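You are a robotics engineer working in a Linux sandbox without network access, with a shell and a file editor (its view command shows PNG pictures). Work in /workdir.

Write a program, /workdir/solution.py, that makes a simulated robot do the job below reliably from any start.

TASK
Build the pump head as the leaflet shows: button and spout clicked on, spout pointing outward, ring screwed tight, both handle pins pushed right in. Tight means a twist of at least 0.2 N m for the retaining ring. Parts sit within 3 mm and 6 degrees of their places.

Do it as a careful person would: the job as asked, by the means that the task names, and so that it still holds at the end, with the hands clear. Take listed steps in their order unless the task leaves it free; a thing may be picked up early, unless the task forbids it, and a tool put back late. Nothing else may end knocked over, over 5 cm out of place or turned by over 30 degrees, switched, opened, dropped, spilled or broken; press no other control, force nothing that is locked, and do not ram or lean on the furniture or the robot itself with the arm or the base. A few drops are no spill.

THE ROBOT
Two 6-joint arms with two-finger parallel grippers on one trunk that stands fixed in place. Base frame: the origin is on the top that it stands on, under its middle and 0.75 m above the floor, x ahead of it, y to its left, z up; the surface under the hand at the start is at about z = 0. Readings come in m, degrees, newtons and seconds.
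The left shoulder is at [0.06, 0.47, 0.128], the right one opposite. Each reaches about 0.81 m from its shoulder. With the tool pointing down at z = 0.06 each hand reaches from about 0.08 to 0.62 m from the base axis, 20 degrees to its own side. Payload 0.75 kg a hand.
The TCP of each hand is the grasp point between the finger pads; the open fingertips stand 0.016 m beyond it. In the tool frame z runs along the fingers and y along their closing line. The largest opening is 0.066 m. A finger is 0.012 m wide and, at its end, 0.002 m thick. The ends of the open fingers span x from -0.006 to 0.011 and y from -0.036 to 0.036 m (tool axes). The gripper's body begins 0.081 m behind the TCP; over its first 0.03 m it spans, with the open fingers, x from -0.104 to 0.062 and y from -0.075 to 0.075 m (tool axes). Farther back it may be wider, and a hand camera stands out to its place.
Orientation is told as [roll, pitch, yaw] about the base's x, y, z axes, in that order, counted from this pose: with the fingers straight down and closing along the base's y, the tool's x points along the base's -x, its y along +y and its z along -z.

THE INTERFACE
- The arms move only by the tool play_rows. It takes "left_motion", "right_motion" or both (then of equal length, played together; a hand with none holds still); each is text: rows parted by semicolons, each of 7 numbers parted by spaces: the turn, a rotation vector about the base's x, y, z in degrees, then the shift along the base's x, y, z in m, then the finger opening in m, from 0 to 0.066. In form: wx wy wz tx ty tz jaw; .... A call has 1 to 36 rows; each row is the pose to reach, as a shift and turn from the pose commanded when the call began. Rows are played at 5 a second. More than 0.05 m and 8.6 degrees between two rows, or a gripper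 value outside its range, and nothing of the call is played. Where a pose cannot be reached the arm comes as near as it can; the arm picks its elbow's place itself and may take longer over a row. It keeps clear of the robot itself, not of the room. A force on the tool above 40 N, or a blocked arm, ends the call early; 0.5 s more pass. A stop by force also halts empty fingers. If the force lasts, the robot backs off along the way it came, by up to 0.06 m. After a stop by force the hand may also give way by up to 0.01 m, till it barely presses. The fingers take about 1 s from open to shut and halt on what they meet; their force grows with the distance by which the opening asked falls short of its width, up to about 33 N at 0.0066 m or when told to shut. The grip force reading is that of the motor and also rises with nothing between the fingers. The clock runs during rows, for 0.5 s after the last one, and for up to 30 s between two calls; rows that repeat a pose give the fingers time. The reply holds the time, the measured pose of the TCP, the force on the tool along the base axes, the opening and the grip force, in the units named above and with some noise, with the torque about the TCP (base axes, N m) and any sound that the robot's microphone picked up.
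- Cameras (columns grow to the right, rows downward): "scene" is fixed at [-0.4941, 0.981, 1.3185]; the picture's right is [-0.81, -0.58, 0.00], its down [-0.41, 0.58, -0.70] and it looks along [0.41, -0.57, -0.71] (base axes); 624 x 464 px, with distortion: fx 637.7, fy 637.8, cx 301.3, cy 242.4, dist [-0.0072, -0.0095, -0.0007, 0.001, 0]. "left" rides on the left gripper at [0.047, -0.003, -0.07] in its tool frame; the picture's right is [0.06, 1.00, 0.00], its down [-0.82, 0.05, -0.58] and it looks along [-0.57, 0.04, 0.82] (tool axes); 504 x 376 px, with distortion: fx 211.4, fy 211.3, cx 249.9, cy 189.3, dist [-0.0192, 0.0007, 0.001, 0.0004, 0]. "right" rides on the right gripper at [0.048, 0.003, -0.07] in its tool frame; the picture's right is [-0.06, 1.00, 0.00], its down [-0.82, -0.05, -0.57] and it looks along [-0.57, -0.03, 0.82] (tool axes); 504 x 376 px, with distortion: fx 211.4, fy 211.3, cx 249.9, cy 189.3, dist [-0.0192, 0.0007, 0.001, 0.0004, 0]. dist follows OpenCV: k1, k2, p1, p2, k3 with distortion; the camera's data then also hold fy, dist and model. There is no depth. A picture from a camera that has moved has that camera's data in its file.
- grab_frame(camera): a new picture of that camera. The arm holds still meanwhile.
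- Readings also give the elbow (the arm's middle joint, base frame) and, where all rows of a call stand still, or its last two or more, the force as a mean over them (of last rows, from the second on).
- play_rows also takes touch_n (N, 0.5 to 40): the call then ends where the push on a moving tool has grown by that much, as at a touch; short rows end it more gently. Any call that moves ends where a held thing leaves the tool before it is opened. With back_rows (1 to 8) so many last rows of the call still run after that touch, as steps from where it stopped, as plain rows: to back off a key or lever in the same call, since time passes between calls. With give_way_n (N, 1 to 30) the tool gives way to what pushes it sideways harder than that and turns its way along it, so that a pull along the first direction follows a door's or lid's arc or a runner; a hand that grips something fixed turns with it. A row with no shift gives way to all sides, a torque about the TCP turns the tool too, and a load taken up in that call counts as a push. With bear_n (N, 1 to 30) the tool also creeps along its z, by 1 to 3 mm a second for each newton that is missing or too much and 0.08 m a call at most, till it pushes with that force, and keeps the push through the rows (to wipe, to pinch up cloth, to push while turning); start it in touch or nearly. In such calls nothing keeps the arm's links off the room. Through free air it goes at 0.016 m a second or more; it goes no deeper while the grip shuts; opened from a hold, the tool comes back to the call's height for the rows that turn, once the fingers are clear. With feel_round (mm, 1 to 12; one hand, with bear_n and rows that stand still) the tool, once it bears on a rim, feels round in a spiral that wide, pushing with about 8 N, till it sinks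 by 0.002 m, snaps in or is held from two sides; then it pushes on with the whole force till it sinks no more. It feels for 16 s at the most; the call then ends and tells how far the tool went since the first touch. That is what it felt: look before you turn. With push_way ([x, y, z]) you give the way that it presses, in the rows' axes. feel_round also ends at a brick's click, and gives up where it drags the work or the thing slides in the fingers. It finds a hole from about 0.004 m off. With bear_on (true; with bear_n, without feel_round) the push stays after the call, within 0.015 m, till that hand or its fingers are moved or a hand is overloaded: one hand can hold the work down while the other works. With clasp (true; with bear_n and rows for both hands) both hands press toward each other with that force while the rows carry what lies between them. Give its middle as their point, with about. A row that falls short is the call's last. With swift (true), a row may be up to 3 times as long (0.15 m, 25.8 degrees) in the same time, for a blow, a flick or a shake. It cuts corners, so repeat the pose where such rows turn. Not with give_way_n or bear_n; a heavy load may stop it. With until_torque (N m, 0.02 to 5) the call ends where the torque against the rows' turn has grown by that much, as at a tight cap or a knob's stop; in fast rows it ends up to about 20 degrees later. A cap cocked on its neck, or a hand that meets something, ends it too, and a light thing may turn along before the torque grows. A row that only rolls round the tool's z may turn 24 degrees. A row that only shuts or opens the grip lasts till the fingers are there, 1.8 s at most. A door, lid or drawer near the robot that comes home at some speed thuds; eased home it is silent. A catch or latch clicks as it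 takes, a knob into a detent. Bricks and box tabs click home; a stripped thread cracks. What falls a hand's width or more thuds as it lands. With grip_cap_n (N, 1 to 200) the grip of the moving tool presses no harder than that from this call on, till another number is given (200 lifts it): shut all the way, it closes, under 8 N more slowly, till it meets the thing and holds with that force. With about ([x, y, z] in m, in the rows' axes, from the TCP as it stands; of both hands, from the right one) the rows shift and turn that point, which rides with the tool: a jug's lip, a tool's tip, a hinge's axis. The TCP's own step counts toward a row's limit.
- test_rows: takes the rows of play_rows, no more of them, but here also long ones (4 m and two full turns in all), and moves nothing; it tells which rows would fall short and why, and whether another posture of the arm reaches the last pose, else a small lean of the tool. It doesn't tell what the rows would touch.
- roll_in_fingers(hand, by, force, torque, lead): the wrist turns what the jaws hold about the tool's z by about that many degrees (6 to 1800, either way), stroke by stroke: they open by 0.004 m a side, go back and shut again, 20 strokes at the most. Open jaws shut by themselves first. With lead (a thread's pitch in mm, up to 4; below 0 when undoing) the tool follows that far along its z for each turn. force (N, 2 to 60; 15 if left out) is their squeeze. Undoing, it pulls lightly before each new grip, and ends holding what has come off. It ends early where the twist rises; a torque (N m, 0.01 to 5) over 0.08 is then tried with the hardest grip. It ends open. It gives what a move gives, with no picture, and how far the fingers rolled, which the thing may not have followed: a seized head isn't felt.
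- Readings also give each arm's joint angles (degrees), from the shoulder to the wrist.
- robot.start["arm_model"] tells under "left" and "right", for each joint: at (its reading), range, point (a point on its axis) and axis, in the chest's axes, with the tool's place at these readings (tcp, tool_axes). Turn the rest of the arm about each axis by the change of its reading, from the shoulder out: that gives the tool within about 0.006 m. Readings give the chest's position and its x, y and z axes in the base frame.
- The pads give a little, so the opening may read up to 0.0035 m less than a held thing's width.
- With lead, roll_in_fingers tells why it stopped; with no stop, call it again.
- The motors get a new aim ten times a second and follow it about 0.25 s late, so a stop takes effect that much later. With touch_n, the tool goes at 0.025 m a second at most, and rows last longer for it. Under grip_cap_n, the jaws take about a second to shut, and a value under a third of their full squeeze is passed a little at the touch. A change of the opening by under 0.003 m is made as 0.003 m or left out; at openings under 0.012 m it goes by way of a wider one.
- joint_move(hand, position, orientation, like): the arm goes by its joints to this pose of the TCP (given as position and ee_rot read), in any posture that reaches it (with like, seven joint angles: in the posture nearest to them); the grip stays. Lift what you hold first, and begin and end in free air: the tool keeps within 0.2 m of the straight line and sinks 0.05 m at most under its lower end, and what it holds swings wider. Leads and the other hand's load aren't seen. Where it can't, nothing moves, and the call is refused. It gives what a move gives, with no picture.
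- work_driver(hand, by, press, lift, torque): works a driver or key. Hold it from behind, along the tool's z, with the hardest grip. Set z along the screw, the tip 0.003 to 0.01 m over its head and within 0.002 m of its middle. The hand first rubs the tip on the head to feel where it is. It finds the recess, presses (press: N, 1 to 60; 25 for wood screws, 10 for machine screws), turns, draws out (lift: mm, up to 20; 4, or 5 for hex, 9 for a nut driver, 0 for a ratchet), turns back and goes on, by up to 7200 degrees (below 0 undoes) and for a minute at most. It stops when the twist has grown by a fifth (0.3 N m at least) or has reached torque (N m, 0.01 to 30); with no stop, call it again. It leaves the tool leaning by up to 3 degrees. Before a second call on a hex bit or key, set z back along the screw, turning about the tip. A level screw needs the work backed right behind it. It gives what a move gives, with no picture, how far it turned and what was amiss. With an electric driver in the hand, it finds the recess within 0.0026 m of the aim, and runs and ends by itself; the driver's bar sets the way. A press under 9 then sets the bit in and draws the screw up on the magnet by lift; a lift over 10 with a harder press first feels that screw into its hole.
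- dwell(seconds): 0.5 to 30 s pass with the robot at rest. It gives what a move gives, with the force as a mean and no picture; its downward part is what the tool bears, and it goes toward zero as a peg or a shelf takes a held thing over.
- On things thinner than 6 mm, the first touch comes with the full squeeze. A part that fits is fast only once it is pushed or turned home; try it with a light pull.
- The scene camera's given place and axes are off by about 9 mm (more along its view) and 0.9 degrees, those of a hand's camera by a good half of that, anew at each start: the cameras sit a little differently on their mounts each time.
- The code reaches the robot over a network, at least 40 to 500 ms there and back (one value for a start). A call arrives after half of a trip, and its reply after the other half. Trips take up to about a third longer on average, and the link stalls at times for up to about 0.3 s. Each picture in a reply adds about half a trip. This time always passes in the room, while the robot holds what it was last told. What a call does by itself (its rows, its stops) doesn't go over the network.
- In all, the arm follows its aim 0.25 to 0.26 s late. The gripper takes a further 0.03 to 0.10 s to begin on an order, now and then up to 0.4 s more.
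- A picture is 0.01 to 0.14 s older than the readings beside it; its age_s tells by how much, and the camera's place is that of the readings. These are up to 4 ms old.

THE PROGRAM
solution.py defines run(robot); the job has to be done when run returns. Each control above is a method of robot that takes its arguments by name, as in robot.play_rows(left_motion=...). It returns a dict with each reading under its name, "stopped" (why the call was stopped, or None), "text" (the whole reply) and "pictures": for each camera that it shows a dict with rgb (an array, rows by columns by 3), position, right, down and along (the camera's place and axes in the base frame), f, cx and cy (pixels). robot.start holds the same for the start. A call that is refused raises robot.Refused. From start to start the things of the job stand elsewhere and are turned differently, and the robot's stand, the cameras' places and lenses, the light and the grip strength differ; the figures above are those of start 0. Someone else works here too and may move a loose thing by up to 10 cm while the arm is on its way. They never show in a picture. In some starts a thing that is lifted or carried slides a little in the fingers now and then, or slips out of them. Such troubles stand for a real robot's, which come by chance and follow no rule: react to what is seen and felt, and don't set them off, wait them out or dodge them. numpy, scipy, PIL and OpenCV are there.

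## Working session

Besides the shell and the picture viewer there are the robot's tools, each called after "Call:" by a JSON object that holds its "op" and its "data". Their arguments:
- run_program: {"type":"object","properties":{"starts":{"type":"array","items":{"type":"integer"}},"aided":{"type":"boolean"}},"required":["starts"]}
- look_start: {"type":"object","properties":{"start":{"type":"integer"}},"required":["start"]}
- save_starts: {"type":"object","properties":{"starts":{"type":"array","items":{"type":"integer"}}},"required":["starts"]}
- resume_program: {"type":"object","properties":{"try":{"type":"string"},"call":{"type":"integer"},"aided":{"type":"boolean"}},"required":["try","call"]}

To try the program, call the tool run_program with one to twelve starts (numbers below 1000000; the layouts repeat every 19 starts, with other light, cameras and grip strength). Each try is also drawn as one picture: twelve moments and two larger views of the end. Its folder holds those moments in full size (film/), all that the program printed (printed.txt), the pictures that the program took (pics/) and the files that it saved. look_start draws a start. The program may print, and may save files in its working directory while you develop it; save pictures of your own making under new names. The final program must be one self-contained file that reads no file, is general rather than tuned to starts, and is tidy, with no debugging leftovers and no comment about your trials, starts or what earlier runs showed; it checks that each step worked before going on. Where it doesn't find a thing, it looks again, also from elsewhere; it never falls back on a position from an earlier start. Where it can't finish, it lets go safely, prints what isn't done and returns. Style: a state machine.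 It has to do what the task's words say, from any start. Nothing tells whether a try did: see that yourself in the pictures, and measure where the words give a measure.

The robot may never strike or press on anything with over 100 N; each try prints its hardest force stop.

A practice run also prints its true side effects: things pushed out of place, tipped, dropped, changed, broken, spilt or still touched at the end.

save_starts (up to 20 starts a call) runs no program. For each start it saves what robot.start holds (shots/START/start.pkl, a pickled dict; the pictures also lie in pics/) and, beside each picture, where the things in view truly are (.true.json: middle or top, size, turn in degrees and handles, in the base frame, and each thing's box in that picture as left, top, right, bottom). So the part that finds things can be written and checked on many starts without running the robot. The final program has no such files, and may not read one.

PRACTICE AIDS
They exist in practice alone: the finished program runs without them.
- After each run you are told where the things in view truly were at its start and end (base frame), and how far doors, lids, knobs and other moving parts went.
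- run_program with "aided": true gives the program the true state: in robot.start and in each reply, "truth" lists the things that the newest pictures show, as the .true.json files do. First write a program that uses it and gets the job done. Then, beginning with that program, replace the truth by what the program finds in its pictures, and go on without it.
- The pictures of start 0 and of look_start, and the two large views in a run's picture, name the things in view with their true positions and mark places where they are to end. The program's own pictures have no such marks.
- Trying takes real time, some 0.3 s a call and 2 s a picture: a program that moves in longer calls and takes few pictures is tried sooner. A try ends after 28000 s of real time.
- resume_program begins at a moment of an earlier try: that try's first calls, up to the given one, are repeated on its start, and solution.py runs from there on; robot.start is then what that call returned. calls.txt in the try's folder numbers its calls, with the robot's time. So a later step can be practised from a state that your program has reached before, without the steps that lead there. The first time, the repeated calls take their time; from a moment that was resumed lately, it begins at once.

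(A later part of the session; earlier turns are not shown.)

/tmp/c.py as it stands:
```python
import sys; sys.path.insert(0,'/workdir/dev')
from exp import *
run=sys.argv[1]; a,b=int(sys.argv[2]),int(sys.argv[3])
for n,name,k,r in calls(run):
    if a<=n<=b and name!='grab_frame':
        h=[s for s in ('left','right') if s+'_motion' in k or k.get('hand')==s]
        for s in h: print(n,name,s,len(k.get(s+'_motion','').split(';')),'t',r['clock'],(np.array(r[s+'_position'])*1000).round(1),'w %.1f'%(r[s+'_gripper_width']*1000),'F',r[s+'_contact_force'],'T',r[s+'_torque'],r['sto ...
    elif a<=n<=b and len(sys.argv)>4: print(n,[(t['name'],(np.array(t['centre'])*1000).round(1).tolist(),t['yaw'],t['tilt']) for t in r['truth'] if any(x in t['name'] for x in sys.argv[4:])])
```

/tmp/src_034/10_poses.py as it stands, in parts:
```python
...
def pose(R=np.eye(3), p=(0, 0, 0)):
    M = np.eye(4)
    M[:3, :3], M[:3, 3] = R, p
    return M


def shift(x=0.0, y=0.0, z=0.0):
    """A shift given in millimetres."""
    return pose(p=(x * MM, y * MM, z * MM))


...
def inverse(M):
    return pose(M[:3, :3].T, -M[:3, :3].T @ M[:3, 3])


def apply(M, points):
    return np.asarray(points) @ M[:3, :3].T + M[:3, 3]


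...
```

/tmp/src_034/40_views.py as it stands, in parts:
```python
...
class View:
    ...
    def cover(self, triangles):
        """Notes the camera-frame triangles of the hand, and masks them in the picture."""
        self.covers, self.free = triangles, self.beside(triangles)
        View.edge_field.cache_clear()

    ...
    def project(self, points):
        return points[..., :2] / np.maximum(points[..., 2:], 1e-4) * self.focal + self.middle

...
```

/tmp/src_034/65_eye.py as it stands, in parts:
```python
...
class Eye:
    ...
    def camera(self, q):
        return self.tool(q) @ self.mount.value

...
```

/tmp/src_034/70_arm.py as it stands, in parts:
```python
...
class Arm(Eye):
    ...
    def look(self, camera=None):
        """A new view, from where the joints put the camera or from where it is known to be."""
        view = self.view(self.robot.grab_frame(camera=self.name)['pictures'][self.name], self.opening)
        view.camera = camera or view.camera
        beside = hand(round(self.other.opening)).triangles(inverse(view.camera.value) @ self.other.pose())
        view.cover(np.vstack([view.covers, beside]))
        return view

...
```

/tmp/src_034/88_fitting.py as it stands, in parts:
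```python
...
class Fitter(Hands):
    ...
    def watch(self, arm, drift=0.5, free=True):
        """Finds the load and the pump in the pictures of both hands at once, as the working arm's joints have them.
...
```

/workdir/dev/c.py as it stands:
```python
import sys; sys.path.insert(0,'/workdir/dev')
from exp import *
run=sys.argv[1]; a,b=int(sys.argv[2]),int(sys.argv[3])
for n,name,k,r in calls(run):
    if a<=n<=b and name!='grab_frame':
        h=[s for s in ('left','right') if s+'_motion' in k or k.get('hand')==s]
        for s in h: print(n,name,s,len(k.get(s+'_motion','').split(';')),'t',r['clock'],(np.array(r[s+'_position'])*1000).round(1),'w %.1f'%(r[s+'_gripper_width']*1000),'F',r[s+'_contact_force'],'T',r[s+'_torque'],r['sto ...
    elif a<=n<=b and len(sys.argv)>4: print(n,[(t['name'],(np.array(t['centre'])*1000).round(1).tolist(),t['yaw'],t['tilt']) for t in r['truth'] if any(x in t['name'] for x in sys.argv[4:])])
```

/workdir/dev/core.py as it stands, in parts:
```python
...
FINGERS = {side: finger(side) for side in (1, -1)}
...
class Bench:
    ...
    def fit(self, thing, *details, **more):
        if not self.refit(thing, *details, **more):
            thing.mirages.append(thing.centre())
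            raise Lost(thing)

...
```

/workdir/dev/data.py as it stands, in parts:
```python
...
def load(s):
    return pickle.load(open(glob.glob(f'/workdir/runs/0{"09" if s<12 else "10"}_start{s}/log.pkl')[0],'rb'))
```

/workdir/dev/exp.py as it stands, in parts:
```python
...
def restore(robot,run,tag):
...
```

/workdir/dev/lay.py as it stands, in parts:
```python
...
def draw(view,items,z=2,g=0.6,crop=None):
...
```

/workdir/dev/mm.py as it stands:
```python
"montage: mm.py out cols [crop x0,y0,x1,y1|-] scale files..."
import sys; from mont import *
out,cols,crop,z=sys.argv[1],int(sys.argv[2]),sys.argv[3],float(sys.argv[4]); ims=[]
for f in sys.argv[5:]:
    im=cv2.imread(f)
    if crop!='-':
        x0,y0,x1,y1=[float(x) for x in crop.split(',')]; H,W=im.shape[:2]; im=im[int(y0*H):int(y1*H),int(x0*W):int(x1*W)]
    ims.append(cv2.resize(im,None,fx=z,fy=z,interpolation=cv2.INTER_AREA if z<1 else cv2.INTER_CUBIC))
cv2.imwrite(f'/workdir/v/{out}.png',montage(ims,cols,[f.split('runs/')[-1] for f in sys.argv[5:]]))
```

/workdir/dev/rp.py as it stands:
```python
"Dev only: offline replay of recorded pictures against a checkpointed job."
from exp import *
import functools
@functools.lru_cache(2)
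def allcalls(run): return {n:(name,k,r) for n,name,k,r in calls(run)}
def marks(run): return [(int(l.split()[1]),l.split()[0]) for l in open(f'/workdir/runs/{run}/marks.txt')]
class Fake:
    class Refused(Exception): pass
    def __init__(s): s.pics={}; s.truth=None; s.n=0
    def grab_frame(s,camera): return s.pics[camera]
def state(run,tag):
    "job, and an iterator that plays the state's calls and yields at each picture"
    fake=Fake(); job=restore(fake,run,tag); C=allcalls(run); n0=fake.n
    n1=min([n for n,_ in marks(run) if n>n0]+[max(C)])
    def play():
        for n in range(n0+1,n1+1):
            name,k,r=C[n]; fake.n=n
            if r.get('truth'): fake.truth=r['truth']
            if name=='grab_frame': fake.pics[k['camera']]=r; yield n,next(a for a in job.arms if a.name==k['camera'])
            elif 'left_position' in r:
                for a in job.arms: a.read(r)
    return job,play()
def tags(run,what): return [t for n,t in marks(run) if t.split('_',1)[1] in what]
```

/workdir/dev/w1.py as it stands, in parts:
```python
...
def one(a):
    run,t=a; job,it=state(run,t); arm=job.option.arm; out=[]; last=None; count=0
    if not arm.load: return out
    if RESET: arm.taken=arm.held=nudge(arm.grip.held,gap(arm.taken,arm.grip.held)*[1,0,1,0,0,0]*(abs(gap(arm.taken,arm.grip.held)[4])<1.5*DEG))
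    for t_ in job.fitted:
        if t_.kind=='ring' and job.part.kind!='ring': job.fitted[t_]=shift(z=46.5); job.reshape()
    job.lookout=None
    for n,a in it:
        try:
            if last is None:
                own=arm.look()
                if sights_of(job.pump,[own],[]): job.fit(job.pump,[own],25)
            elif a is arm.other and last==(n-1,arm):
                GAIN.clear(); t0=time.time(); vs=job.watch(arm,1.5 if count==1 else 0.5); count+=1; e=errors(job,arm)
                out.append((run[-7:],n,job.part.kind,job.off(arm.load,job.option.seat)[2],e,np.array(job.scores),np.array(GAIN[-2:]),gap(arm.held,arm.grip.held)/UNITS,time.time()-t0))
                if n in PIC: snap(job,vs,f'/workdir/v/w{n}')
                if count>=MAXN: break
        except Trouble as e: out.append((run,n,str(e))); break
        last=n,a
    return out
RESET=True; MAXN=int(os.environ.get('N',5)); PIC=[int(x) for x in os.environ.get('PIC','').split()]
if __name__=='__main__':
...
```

```bash
cd /workdir/dev; export OMP_NUM_THREADS=1 OPENBLAS_NUM_THREADS=1; sed -i 's/^RESET=True/RESET=False/; s/                if sights_of(job.pump,\[own\],\[\]): job.fit(job.pump,\[own\],25)/                job.fit(job.pump,[own],25)/' w1.py; PIC="682 685" N=2 python3 w1.py $(for s in 0 1 2 3 4 5 7 10; do echo 034_start$s; done) pin | cut -c1-130
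```

```text
_start0 620 pin     out  32.6 err [-1.4 -2.4 -1.5] tilt 95.6/94 yaw -1.0 sc [43 41 50 44] gain [ 0 11] held [-0.8 -0.4 -6.2]
_start0 623 pin     out  33.2 err [-0.9 -1.7 -1.7] tilt 89.7/89 yaw -1.3 sc [43 48 62 28] gain [0 0] held [-0.8 -0.5 -6.2]
_start0 681 pin     out  19.2 err [ 4.4 18.5  2. ] tilt 90.1/92 yaw -2.0 sc [48 24 48 32] gain [1 0] held [-1.1  0.3 -0.1]
_start0 684 pin     out  30.9 err [ 4.3 18.6  1.7] tilt 90.1/92 yaw -1.6 sc [47 15 48 26] gain [-1  4] held [-1.3  0.2 -0.1]
034_start0 735 the housing is not where it was
_start0 763 pin     out  21.8 err [ 4.9 15.   9.1] tilt 89.7/84 yaw -1.9 sc [48 14 43 46] gain [1 0] held [0.5 2.3 1.3]
_start0 767 pin     out  32.1 err [ 5.4 15.6  8.4] tilt 90.0/84 yaw -1.9 sc [45 11 45 22] gain [ 0 -1] held [0.5 2.4 1.2]
_start0 826 pin     out  20.5 err [ 4.9 15.   8.6] tilt 90.0/84 yaw -1.9 sc [48 14 42 32] gain [0 1] held [1.  2.6 1.4]
_start0 829 pin     out  31.4 err [ 5.9 16.3  8. ] tilt 90.1/84 yaw -2.0 sc [46 11 43 27] gain [0 0] held [0.9 2.8 1.3]
_start0 918 pin     out  31.2 err [-0.   4.6 -1.5] tilt 90.1/84 yaw -1.0 sc [45 54 40 40] gain [0 3] held [0.8 3.  1.4]
_start0 921 pin     out  31.4 err [-0.1  5.3 -1. ] tilt 90.2/84 yaw -1.1 sc [46 53 49 37] gain [ 0 -6] held [0.9 2.9 1.3]
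_start0 1015 pin     out  32.8 err [ 0.2  5.1 -0.7] tilt 89.6/83 yaw -1.4 sc [45 50 38 38] gain [0 1] held [0.9 2.8 1.3]
_start0 1018 pin     out  32.8 err [0.4 3.7 0.2] tilt 90.1/84 yaw -1.4 sc [46 49 52 29] gain [0 8] held [1.  2.5 1.2]
_start0 1111 pin     out  33.0 err [-0.4  4.7  0.1] tilt 89.8/83 yaw -0.9 sc [49 51 37 43] gain [0 5] held [0.9 2.8 1.3]
_start0 1114 pin     out  34.2 err [-0.6  2.5 -0.9] tilt 83.6/84 yaw -0.4 sc [49 53 56 46] gain [ 0 10] held [1.4 1.3 7.8]
_start1 588 pin     out  36.3 err [-0.   2.5  0.2] tilt 89.9/90 yaw  0.2 sc [33 60 52 50] gain [0 4] held [ 0.5 -0.9  0.3]
_start1 591 pin     out  32.6 err [-0.8  1.3 -1.5] tilt 89.7/90 yaw  0.2 sc [29 49 60 39] gain [0 2] held [ 0.5 -0.9  0.4]
_start1 637 pin     out  38.8 err [ 0.  -3.2  2.4] tilt 90.4/92 yaw  0.4 sc [48 15 46 49] gain [ 0 -2] held [ 0.3  1.7 -1. ]
_start1 640 pin     out  33.2 err [-1.  -2.9  3.6] tilt 90.0/92 yaw  0.2 sc [44 14 46 40] gain [-4  0] held [ 0.4  1.6 -0.9]
034_start1 671 the housing is not where it was
_start1 700 pin     out  37.8 err [ 0.4 -0.2 -1.3] tilt 92.5/92 yaw  0.9 sc [58 41 47 38] gain [ 0 10] held [ 1.4  1.3 -3.1]
_start1 703 pin     out  34.6 err [ 0.   0.7 -1.1] tilt 89.9/89 yaw  0.8 sc [56 43 52 35] gain [0 0] held [ 1.3  0.9 -3.2]
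_start1 725 pin     out  35.0 err [0.2 0.2 0.1] tilt 89.8/89 yaw  0.6 sc [46 39 54 58] gain [ 0 -2] held [ 1.5  1.2 -3. ]
_start1 728 pin     out  32.4 err [ 0.2  0.8 -0.5] tilt 90.1/89 yaw  0.7 sc [45 38 45 39] gain [0 2] held [ 1.4  0.9 -3.1]
_start2 567 pin     out  30.6 err [-2.1 -4.2 -3.2] tilt 89.3/89 yaw  0.5 sc [43 48 53 25] gain [0 0] held [-2.7  0.6 -4.7]
_start2 570 pin     out  31.3 err [-2.7 -3.7 -3.7] tilt 90.1/90 yaw  0.1 sc [41 55 60 17] gain [0 3] held [-2.9  0.5 -4.7]
_start2 644 pin     out  31.9 err [ 0.5 -4.1 -2. ] tilt 90.0/90 yaw  1.9 sc [48 61 53 31] gain [0 2] held [-2.8  0.4 -4.8]
_start2 647 pin     out  32.1 err [-1.6 -2.8 -2.8] tilt 90.0/90 yaw  1.2 sc [43 52 62 28] gain [0 1] held [-2.8  0.5 -4.7]
_start2 744 pin     out  17.6 err [ 2.6 19.1 -2.7] tilt 90.4/90 yaw  0.5 sc [49 23 53 27] gain [0 4] held [-0.9  2.3 -4.2]
_start2 747 pin     out  32.5 err [ 3.5 20.4 -2.2] tilt 90.1/89 yaw  0.6 sc [48 14 59 13] gain [0 3] held [-0.8  2.  -4.3]
034_start2 815 the housing is not where it was
_start2 844 pin     out  34.0 err [-0.1  3.9 -1.3] tilt 90.1/82 yaw  1.0 sc [52 58 47 37] gain [0 1] held [-2.1  2.5  1.9]
_start2 847 pin     out  31.5 err [ 0.7  3.7 -0.9] tilt 90.2/82 yaw  0.9 sc [53 57 51 29] gain [0 1] held [-2.2  2.4  1.8]
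_start2 931 pin     out  22.4 err [ 1.3  3.5 -1. ] tilt 89.9/83 yaw  1.2 sc [53 63 34 38] gain [0 2] held [-1.8  2.4  1.8]
_start2 934 pin     out  30.7 err [ 1.   4.7 -1.4] tilt 90.1/83 yaw  1.0 sc [52 61 52 29] gain [0 3] held [-2.3  2.5  1.8]
_start3 569 pin     out  25.9 err [ -6.1 -12.6   1.8] tilt 91.0/95 yaw -0.1 sc [41 17 40 28] gain [0 0] held [-0.6  0.9  0. ]
_start3 572 pin     out  32.4 err [ -6.4 -12.1   1.5] tilt 90.1/94 yaw -0.2 sc [40 11 50  8] gain [0 9] held [-0.6  0.5  0. ]
_start3 636 pin     out  30.4 err [-1.6 -8.1 -3.4] tilt 90.3/94 yaw -0.8 sc [40 23 42 27] gain [-1 -2] held [-0.6  0.9  0.1]
_start3 639 pin     out  37.0 err [ 0.9 -2.5 -4.6] tilt 90.1/94 yaw  0.7 sc [19 37 47 18] gain [5 9] held [-0.7  0.4 -0. ]
_start3 738 pin     out  24.8 err [ -5.9 -12.8   1.7] tilt 90.4/94 yaw -0.5 sc [41 16 43 33] gain [0 0] held [-0.5  0.8  0. ]
_start3 741 pin     out  32.6 err [ -6.6 -12.5   1.6] tilt 90.0/94 yaw -0.4 sc [35 11 51 10] gain [0 8] held [-0.7  0.8  0. ]
_start3 797 pin     out  33.4 err [ 0.3 -5.3 -4.1] tilt 90.2/94 yaw -0.8 sc [40 29 43 22] gain [4 0] held [-0.5  0.7 -0. ]
_start3 800 pin     out  31.8 err [-0.1 -4.9 -4.4] tilt 90.1/94 yaw -0.7 sc [39 28 46 22] gain [0 9] held [-0.7  0.8  0. ]
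_start3 829 pin     out  26.1 err [ 1.6 -9.6 -7.9] tilt 90.2/90 yaw -0.8 sc [44 21 50  8] gain [5 1] held [ 0.1 -0.5 -4.4]
_start3 832 pin     out  31.9 err [ 0.4 -8.7 -7.6] tilt 90.2/90 yaw -0.8 sc [45 22 49  8] gain [0 2] held [ 0.3 -0.9 -4.3]
_start3 916 pin     out  35.2 err [ 0.1 -6.9 -7.2] tilt 89.7/89 yaw -1.8 sc [42 33 48 29] gain [ 3 -1] held [ 0.2 -0.5 -4.3]
_start3 919 pin     out  33.8 err [ 0.1 -5.3 -6.2] tilt 89.8/89 yaw -1.7 sc [42 34 51 10] gain [0 1] held [ 0.4 -1.  -4.4]
_start4 477 pin     out  22.2 err [-2.2 13.6  4.3] tilt 90.3/89 yaw -0.7 sc [46 25 49 11] gain [0 3] held [ 0.1  1.3 -3.9]
_start4 480 pin     out  33.2 err [-1.9 13.   4.7] tilt 90.0/88 yaw -0.8 sc [44 11 67 13] gain [1 1] held [ 0.   1.1 -4. ]
_start4 498 pin     out  50.9 err [ 7.4 -5.1 -2. ] tilt 89.5/88 yaw -1.4 sc [45 20 64 18] gain [0 3] held [ 0.   1.4 -3.8]
_start4 501 pin     out  31.8 err [ 6.5 -5.4 -0.8] tilt 89.9/88 yaw -1.3 sc [43 12 59 15] gain [0 0] held [ 0.   1.2 -3.9]
_start4 524 pin     out  13.6 err [-0.7 12.7  4.9] tilt 90.2/88 yaw -1.0 sc [47 21 49 16] gain [0 0] held [ 0.1  1.2 -3.9]
_start4 527 pin     out  33.2 err [-0.1 13.3  4.5] tilt 89.9/88 yaw -0.9 sc [44  9 63  4] gain [0 0] held [ 0.   1.2 -4. ]
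034_start4 538 the housing is not where it was
_start4 565 pin     out  28.1 err [-2.6  8.1 -7. ] tilt 89.9/87 yaw -0.1 sc [45 34 47 20] gain [8 2] held [ 0.4  2.1 -3.8]
_start4 568 pin     out  30.9 err [-3.1  8.  -6.7] tilt 90.0/88 yaw  0.0 sc [44 28 64 14] gain [0 2] held [ 0.3  1.8 -3.8]
_start4 624 pin     out  28.5 err [-0.4 13.2 -5. ] tilt 90.2/88 yaw -1.1 sc [45 18 50 10] gain [3 3] held [ 0.4  2.1 -3.9]
_start4 627 pin     out  33.8 err [-0.7 11.8 -6.2] tilt 89.9/87 yaw -1.0 sc [43 26 69 15] gain [4 0] held [ 0.4  2.  -3.8]
_start4 724 pin     out  43.2 err [-1.2  0.8 -1.2] tilt 90.3/88 yaw -1.1 sc [44 47 49 37] gain [0 2] held [ 0.5  2.  -3.9]
_start4 727 pin     out  34.1 err [-2.  -0.  -1.3] tilt 89.9/87 yaw -1.1 sc [42 45 63 37] gain [0 1] held [ 0.5  1.6 -3.9]
_start4 795 pin     out  21.1 err [ -5.9 -16.5  -7.2] tilt 90.2/94 yaw -2.0 sc [44 27 33 30] gain [0 9] held [ 0.3  2.6 -1.4]
_start4 798 pin     out  35.4 err [ -8.3 -13.1  -3.3] tilt 101.5/94 yaw -2.1 sc [43 13 59 21] gain [-2 18] held [  2.9  -0.1 -12.8
_start4 866 pin     out  30.7 err [14.  -3.1 -0.9] tilt 89.8/81 yaw  6.0 sc [30 29 45 23] gain [2 6] held [  3.3   0.2 -12.8]
_start4 869 pin     out  34.1 err [ 4.8 -0.4 -0.3] tilt 90.3/81 yaw  1.6 sc [25 40 54 31] gain [5 0] held [  3.2   0.3 -12.8]
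_start4 958 pin     out  37.4 err [ 5.9  4.9 -7.5] tilt 89.7/81 yaw -1.6 sc [40 17 48  6] gain [1 1] held [  3.2   0.4 -12.8]
_start4 961 pin     out  31.8 err [ 5.1  4.4 -6.8] tilt 89.9/82 yaw -1.8 sc [39 10 51 17] gain [0 3] held [  3.2   0.1 -12.8]
_start4 1011 pin     out  30.9 err [ 8.8 -2.7 -3.6] tilt 90.2/82 yaw -0.4 sc [37 20 47 26] gain [2 3] held [  3.1   0.4 -12.8]
_start4 1014 pin     out  33.1 err [ 7.8 -2.1 -3.5] tilt 89.9/81 yaw -0.5 sc [36 26 55 28] gain [ 0 -3] held [  3.2   0.2 -12.8]
_start4 1098 pin     out  27.7 err [10.4 -6.   2.6] tilt 90.4/82 yaw -1.1 sc [41  9 49 23] gain [0 3] held [  3.3   0.4 -12.8]
_start4 1101 pin     out  31.0 err [10.  -6.4  2.5] tilt 90.1/81 yaw -1.0 sc [40  6 42 32] gain [0 4] held [  3.4   0.2 -12.9]
_start4 1152 pin     out  30.6 err [13.5 -2.  -1.1] tilt 89.9/81 yaw  5.6 sc [33 29 52 20] gain [2 6] held [  3.2   0.4 -12.8]
_start4 1155 pin     out  33.2 err [ 5.9 -0.3 -0.8] tilt 89.8/81 yaw  1.5 sc [35 44 55 32] gain [7 0] held [  3.4   0.2 -12.8]
_start5 557 pin     out  29.5 err [-0.8  1.4  2.5] tilt 98.6/101 yaw  0.5 sc [44 49 40 27] gain [13 10] held [-2.8  2.5 -8.9]
_start5 560 pin     out  32.7 err [-0.8  1.3  2. ] tilt 89.8/93 yaw  0.8 sc [45 44 55 24] gain [0 5] held [-2.7  2.6 -8.9]
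034_start5 732 the housing is not where it was
034_start5 758 the housing is not where it was
_start5 796 pin     out  30.2 err [  73.4 -142.1   -3.2] tilt 90.2/95 yaw -157.5 sc [26 42 50 35] gain [-4  0] held [-1.   0.8 -0.
_start5 799 pin     out  31.3 err [  28.1 -153.6   -3.4] tilt 89.9/95 yaw -156.3 sc [20 29 56 35] gain [0 6] held [-1.2  0.6 -0.1]
_start5 850 pin     out  20.7 err [ -1.3 -13.3   4.3] tilt 90.2/89 yaw  0.9 sc [34 26 57 18] gain [0 7] held [-0.2 -0.7 -5.7]
_start5 853 pin     out  31.3 err [ -1.8 -14.9   4.2] tilt 90.0/89 yaw  0.8 sc [34 12 61  7] gain [1 0] held [-0.3 -0.7 -5.6]
_start7 474 pin     out  38.0 err [ 0.5 -0.5  1.2] tilt 90.1/87 yaw  0.3 sc [57 41 38 71] gain [0 1] held [-0.2  1.7  2.5]
_start7 477 pin     out  32.3 err [-1.1 -0.9 -0.1] tilt 89.7/87 yaw -0.2 sc [56 26 46 41] gain [2 0] held [-0.6  1.6  2.5]
_start7 560 pin     out  32.4 err [-1.1  0.2  1.3] tilt 89.5/89 yaw  0.6 sc [46 59 31 65] gain [0 7] held [ 0.7  0.9 -0.1]
_start7 563 pin     out  33.1 err [-0.2  0.1 -0. ] tilt 89.7/89 yaw  0.6 sc [43 48 42 56] gain [0 0] held [0.9 1.3 0.1]
start10 455 pin     out  29.0 err [ 1.4  1.4 -2.2] tilt 89.8/98 yaw  0.5 sc [51 25 40 36] gain [2 6] held [-0.6  0.3 -0.2]
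start10 458 pin     out  30.6 err [-0.1  0.8 -0.9] tilt 89.8/98 yaw  0.1 sc [48 30 47 32] gain [4 3] held [-0.4  0.3 -0.2]
start10 534 pin     out  32.5 err [-0.6  0.   1. ] tilt 90.2/95 yaw  0.4 sc [53 36 41 36] gain [0 3] held [-0.4  0.6 -0.2]
start10 537 pin     out  32.6 err [0.6 0.  0.7] tilt 90.1/95 yaw  0.3 sc [50 40 50 35] gain [0 4] held [-0.4  0.2 -0.2]
```

```bash
cd /workdir/dev; export OMP_NUM_THREADS=1 OPENBLAS_NUM_THREADS=1; PIC="681 921 477 480 570" N=2 python3 w1.py 034_start0 034_start4 034_start2 pin >/dev/null; cd ..; python3 dev/mm.py a 1 - 0.62 v/w681.png v/w921.png v/w477.png
```

```text
(no output)
```

View /workdir/v/a.png

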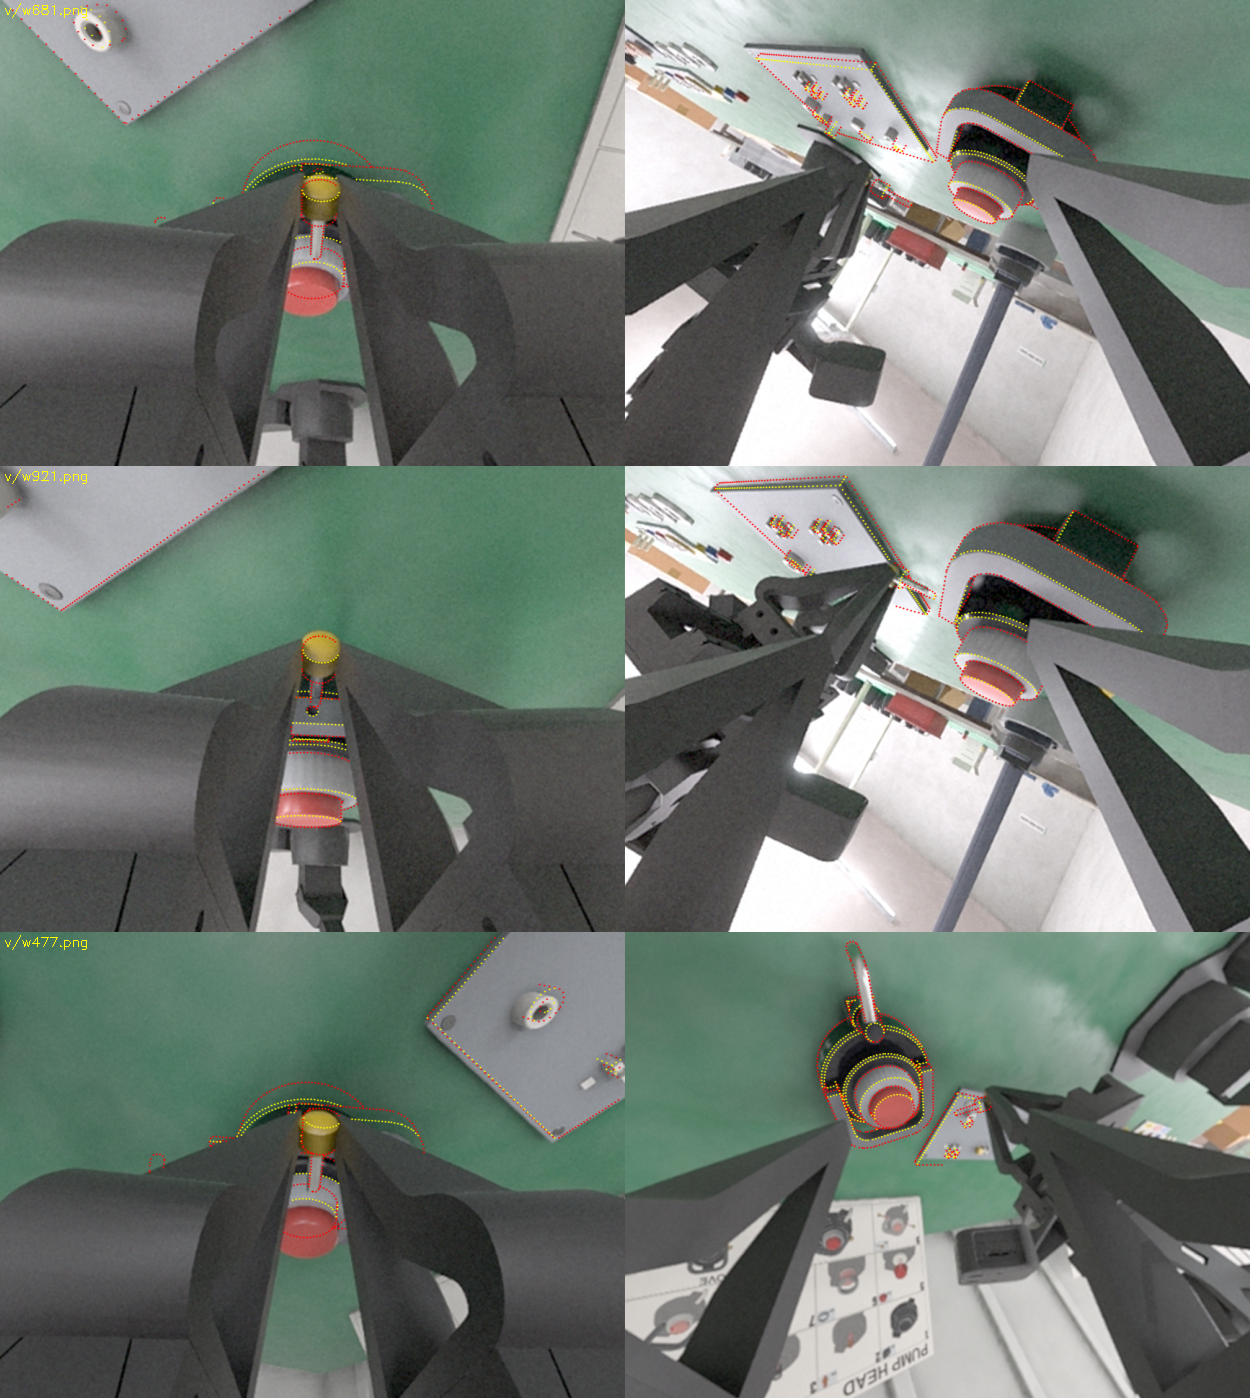

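```bash
cd /workdir/dev; cat lay.py; cat > f2.py <<'E'
from w1 import *
from lay import draw
ims=[]
for run,kind in (('034_start7','pin'),('034_start1','pin'),('034_start1','spout'),('034_start7','valve'),('034_start2','handle'),('034_start3','button')):
    t=[t for t in tags(run,['insert']) if restore(None,run,t).part.kind==kind][-1]
    job,it=state(run,t); arm=job.option.arm; last=None; count=0
    for n,a in it:
        if last is None: job.lookout=None; job.fit(job.pump,[arm.look()],25)
        elif a is arm.other and last==(n-1,arm):
            own,far=job.watch(arm,1.5); count+=1
            if count==2: break
        last=n,a
    far.cover(np.zeros((0,3,3)))
    T=arm.pose(); items=[(s,T@shift(y=side*arm.opening/2)) for side,s in FINGERS.items()]+[(arm.load.shape,arm.load.value)]
    im=draw(far,items,4); u,v=(far.project(apply(inverse(far.camera.value),apply(T,[0,0,0.005])))*4).astype(int)
    im=cv2.copyMakeBorder(im,300,300,300,300,0); ims.append(im[v+80:v+520,u+80:u+520])
cv2.imwrite('/workdir/v/a.png',np.vstack([np.hstack(ims[:3]),np.hstack(ims[3:])]))
E
python3 f2.py
```

```text
"Loads a layout's recorded pictures as views, with the true poses of the parts."
from core import *; from data import load; from mont import *
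import pickle
np.set_printoptions(precision=2,suppress=True,linewidth=200)
def start(s): return pickle.load(open(f'/workdir/shots/{s}/start.pkl','rb'))
def views_of(s,close=True):
    st=start(s); eyes={h:Eye(h,st) for h in SIDES}; V=[]
    for e in load(s):
        if e['kind']!='pic' or not close and not (e['name']=='start' or e['name'].startswith('survey')): continue
        v=eyes[e['hand']].view(e['pic'],e['read'][e['hand']+'_gripper_width']/MM); v.name=e['hand'][0]+' '+e['name']; v.truth=e['truth'] or []; V.append(v)
    for h,eye in eyes.items(): eye.sc=eye.find_mount([v for v in V if v.eye is eye][:4])
    return eyes,V
def truth_of(s):
    import json
    out={}
    for t in json.load(open(f'/workdir/shots/{s}/pics/000_scene.true.json'))['things']: out.setdefault(t['name'],[]).append(t)
    return out
def draw(view,items,z=2,g=0.6,crop=None):
    im=cv2.resize((255*(view.rgb[:,:,::-1]/255.)**g).astype(np.uint8),None,fx=z,fy=z,interpolation=cv2.INTER_CUBIC)
    C=inverse(view.camera.value); items=[(s,C@M) for s,M in items]; tr=[s.triangles(M) for s,M in items]
    for i,(s,M) in enumerate(items):
        e,t,c=view.outline(s,M,tr[:i]+tr[i+1:],max(1.2,5/z))
        if not len(e): continue
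        uv=(view.project(apply(M,s.on_edges(e,t)[0]))+0.5)*z-0.5
        for p,cc in zip(uv,c): cv2.circle(im,(int(round(p[0]*8)),int(round(p[1]*8))),6,(0,0,255) if cc else (0,255,255),-1,cv2.LINE_AA,3)
    if crop is not None:
        P,n=crop; c=(view.project(apply(C,P))+0.5)*z-0.5; im=cv2.getRectSubPix(im,(n,n),(float(round(c[0])),float(round(c[1]))))
    return im
import models
NAMED={'air valve':'valve','pump spring':'spring','pump bellows':'bellows','pump button':'button','retaining ring':'ring'}
def true_parts(s,truth=None):
    "name -> pose, as far as the truth tells"
    T={}
    if truth is None:
        for c in ('scene','left','right'):
            import json
            for t in json.load(open(f'/workdir/shots/{s}/pics/000_{c}.true.json'))['things']:
                if not any(np.allclose(t['centre'],u['centre'],atol=0.003) for u in T.get(t['name'],[])): T.setdefault(t['name'],[]).append(t)
    else:
        for t in truth: T.setdefault(t['name'],[]).append(t)
    P={}
    for n,k in NAMED.items():
        for t in T.get(n,[]):
            if t['tilt']<3: P[k]=pose(p=t['centre'][:2]+[max(t['foot_top_z'][0],0)])
    for t in T.get('pump housing',[]): P['housing']=pose(p=t['centre'][:2]+[0])@turn(EZ,t['yaw']-90)@shift(-0.4)
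    for t in T.get('carrying handle',[]): P['handle']=pose(p=t['centre'][:2]+[0])@turn(EZ,t['yaw']-90)@shift(33)
    pins=sorted(T.get('handle pin',[]),key=lambda t:t['centre'][1])
    for i,t in enumerate(pins): P[f'pin{i}']=pose(p=t['centre'])@turn(EX,90)@shift(z=-17.5)
    if len(pins)==2 and s!=9: P['tray']=pose(p=[pins[0]['centre'][0]-0.035,pins[0]['centre'][1]+0.064,0])
    return P,T
```

View /workdir/v/a.png

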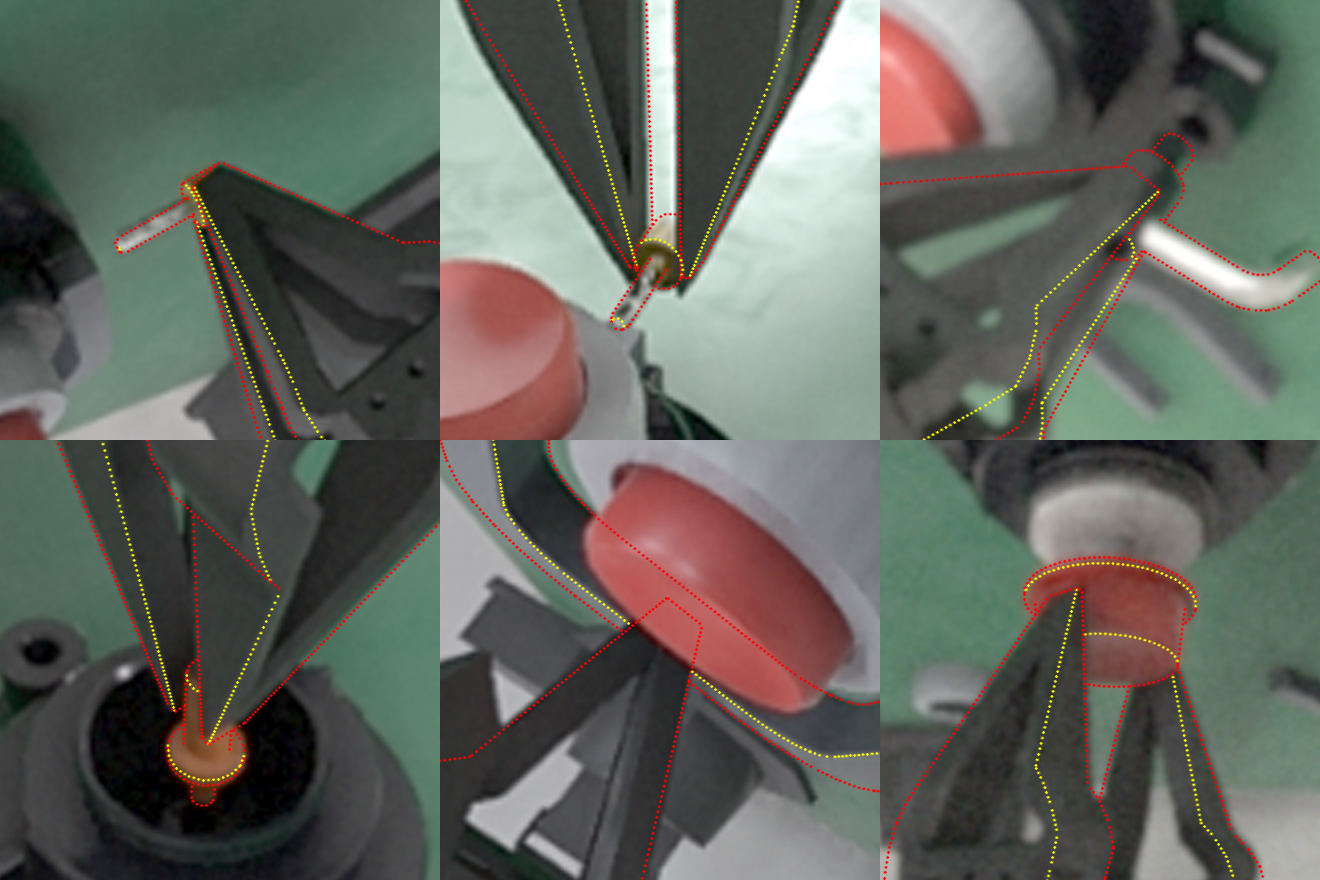

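```bash
cd /workdir; ls runs/034_start7/m06* runs/034_start0/m1*; python3 dev/mm.py a 1 - 0.55 runs/034_start7/m0658_pin.png $(ls runs/034_start0/m1*_pin.png | tail -2); awk '/\[.pinch.\]/{p=1} p' runs/034_start0/log.txt | grep -v "choose\|arrange" | cut -c1-200 | head -n 30; cd dev; python3 c.py 034_start7 617 640 pin housing | grep -v "w 40\|w 39\|w 7.9" | cut -c1-150
```

```text
runs/034_start0/m1141_pin.png
runs/034_start0/m1192_pin.png
runs/034_start0/m1222_pin.png
runs/034_start0/m1250_pin.png
runs/034_start0/m1294_pin.png
runs/034_start7/m0658_pin.png
runs/034_start7/m0686_pin.png
    fit housing sc 0.43 paint 0.85 at [239. -25.  39.] yaw 145 true (252 -34 27 y-124 t0)
    fit housing sc 0.43 paint 0.87 at [239. -25.  38.] yaw 145 true (252 -34 27 y-124 t0)
    take right housing w 59.4 z [ 0.01 -0.02 -1.  ] held [ 0.19  0.04 -0.36 -0.3  -0.02 -0.13]
    fit housing sc 0.45 paint 0.83 at [271. -21.  38.] yaw 0 true (249 -16 27 y91 t0)
== 1162 t None pinch ['pinch']
    fit housing sc 0.53 paint 0.88 at [271. -18.  39.] yaw 0 true (249 -16 27 y91 t0)
    fit housing sc 0.53 paint 0.88 at [271. -18.  39.] yaw 0 true (249 -17 27 y91 t0)
    pinch_pins (26, 0, array([-2.78,  6.56,  0.38]), array([-2.63, -5.99,  0.83]))
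    fit housing sc 0.54 paint 0.83 at [271. -27.  39.] yaw 0 true (248 -16 27 y91 t0)
    measure pin off [-0.6   1.    9.42 -0.3   0.5   0.16] sc 0.45 paint 0.92 true (246 40 35 y-82 t95) (249 -64 35 y3 t93) | (248 -16 27 y91 t0)
    fit housing sc 0.53 paint 0.86 at [270.  -8.  39.] yaw 0 true (248 -16 27 y91 t0)
    measure pin off [ 0.81 -0.4   3.39 -1.74 -0.08 -0.16] sc 0.61 paint 0.92 true (246 40 35 y-82 t95) (249 -64 35 y3 t93) | (248 -16 27 y91 t0)
pinch: a pin still stands out
== 1192 t None recover ['pinch']
== 1194 t 2172.6 pinch ['pinch']
    fit housing sc 0.54 paint 0.85 at [271. -14.  39.] yaw 0 true (248 -16 27 y91 t0)
    fit housing sc 0.47 paint 0.45 at [272. -18.  38.] yaw 0 true (248 -16 27 y91 t0)
    pinch_pins (26, 0, array([-2.92,  6.68,  0.44]), array([-2.18, -4.54, -0.15]))
    fit housing sc 0.47 paint 0.63 at [272. -22.  39.] yaw 0 true (248 -12 27 y92 t0)
    measure pin off [-1.33 -0.35  3.77  0.72 -0.66  0.16] sc 0.60 paint 0.87 true (246 36 35 y-81 t93) (249 -59 35 y3 t93) | (248 -12 27 y92 t0)
    fit housing sc 0.37 paint 0.62 at [271.  -8.  36.] yaw 0 true (248 -12 27 y92 t0)
    measure pin off [-0.06  1.5   1.31 -1.65  0.17 -0.03] sc 0.59 paint 0.93 true (246 36 35 y-81 t93) (249 -59 35 y3 t93) | (248 -12 27 y92 t0)
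pinch: a pin still stands out
== 1222 t None recover ['pinch']
== 1224 t 2234.2 pinch ['pinch']
    fit housing sc 0.50 paint 0.69 at [271. -11.  39.] yaw 0 true (248 -12 27 y92 t0)
    fit housing sc 0.49 paint 0.46 at [272. -15.  38.] yaw 0 true (248 -12 27 y92 t0)
    pinch_pins (26, 0, array([-4.57, 15.81,  0.15]), array([ -3.84, -15.02,   0.61]))
    fit !! the housing is not where it was housing sc 0.20 paint 0.67 at [272. -21.  38.] yaw 0 true (245 -5 27 y96 t0)
    measure !! the housing is not where it was pin off None sc 0.60 paint 0.87 true (239 43 35 y-81 t93) (249 -54 35 y6 t93) | (245 -5 27 y96 t0)
617 play_rows right 6 t 1130.0 [ 358.8 -215.    48.9] w 0.0 F [4.0, 1.2, -0.2] T [-0.08, 0.18, 0.19]  []
618 play_rows right 5 t 1131.7 [ 356.4 -211.2   49. ] w 0.0 F [3.2, 0.9, -1.1] T [-0.05, 0.14, 0.13]  []
619 play_rows left 6 t 1133.6 [271.8 -74.6  47.8] w 0.0 F [0.2, 1.5, -0.3] T [0.13, 0.07, 0.07]  []
620 play_rows right 6 t 1135.5 [ 355.1 -207.4   49. ] w 0.0 F [3.3, 1.1, -0.8] T [-0.02, -0.06, 0.02]  []
621 play_rows left 8 t 1137.8 [273.7 -77.4  50.2] w 0.0 F [-4.1, 7.7, 2.2] T [0.05, -0.01, -0.03]  []
621 play_rows right 8 t 1137.8 [ 351.4 -202.8   49.8] w 0.0 F [10.4, -0.6, -2.6] T [-0.07, 0.18, 0.2]  []
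622 play_rows left 8 t 1140.1 [274.1 -77.8  49. ] w 0.0 F [-10.3, 17.6, 2.4] T [0.5, 0.13, 0.03]  []
622 play_rows right 8 t 1140.1 [ 351.5 -202.5   50. ] w 0.0 F [9.0, -12.4, -1.6] T [-0.22, -0.21, 0.02]  []
623 play_rows left 8 t 1142.4 [274.8 -77.9  47.3] w 0.0 F [-15.0, 30.9, 1.5] T [0.22, 0.11, 0.01]  []
623 play_rows right 8 t 1142.4 [ 351.7 -202.6   50.3] w 0.0 F [16.9, -17.3, -1.1] T [-0.47, 0.0, 0.23]  []
624 play_rows left 8 t 1144.5 [275.9 -77.9  46.1] w 0.0 F [-1.3, 2.9, -0.4] T [-0.14, -0.09, -0.07] stopped in row 7 (left hand): the force on the too
624 play_rows right 8 t 1144.5 [ 352.3 -203.8   50. ] w 0.0 F [-2.7, -1.6, -0.4] T [0.07, -0.1, -0.14] stopped in row 7 (left hand): the force on the 
625 play_rows left 3 t 1145.8 [276.3 -77.7  46.4] w 0.0 F [-0.6, 0.2, -3.3] T [-0.04, 0.07, 0.01]  []
626 play_rows left 3 t 1147.2 [275.9 -78.1  47.2] w 8.0 F [-0.7, -0.5, -3.7] T [0.04, -0.01, -0.02]  []
627 play_rows left 10 t 1150.1 [257.7 -53.9  78.9] w 8.0 F [-0.5, 1.6, -1.1] T [-0.17, -0.05, -0.03]  []
628 joint_move left 1 t 1151.0 [257.3 -53.8  78.7] w 8.0 F [0.9, -0.2, -0.3] T [0.18, 0.04, 0.06]  []
629 play_rows right 3 t 1152.3 [ 352.8 -203.5   51. ] w 0.0 F [-1.1, -0.4, -5.6] T [0.05, -0.08, -0.04]  []
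630 play_rows right 3 t 1153.8 [ 353.6 -203.1   51.5] w 8.0 F [0.1, -0.5, -4.5] T [0.0, -0.02, 0.02]  []
631 play_rows right 10 t 1156.5 [ 376.5 -231.9   70.4] w 8.0 F [-0.8, -0.2, -1.1] T [0.05, 0.21, 0.08]  []
632 joint_move right 1 t 1157.4 [ 376.5 -232.    70.4] w 8.0 F [1.2, 1.1, -1.5] T [-0.04, 0.02, 0.04]  []
633 play_rows right 14 t 1161.8 [ 363.1 -325.3  168. ] w 8.0 F [7.3, 2.0, -1.1] T [0.09, -0.25, -0.08]  []
634 play_rows right 14 t 1165.3 [ 302.8 -446.7  240.3] w 8.0 F [1.7, 0.0, -0.2] T [0.01, 0.08, -0.02]  []
636 [('pump housing', [314.0, -140.0, 27.0], 120.0, 0), ('handle pin', [289.0, -99.0, 35.0], -51.0, 93), ('handle pin', [338.0, -181.0, 35.0], 119.0, 
637 play_rows left 6 t 1169.5 [265.6 -68.9  47.1] w 0.0 F [-0.2, 0.2, -1.9] T [-0.03, -0.02, -0.04]  []
638 play_rows left 6 t 1171.4 [268.8 -73.4  48.9] w 0.0 F [-0.5, 0.5, -1.1] T [-0.21, -0.09, -0.03]  []
639 play_rows left 5 t 1173.0 [269.1 -72.5  48.6] w 0.0 F [0.0, -0.3, -1.4] T [-0.18, -0.01, -0.03]  []
```

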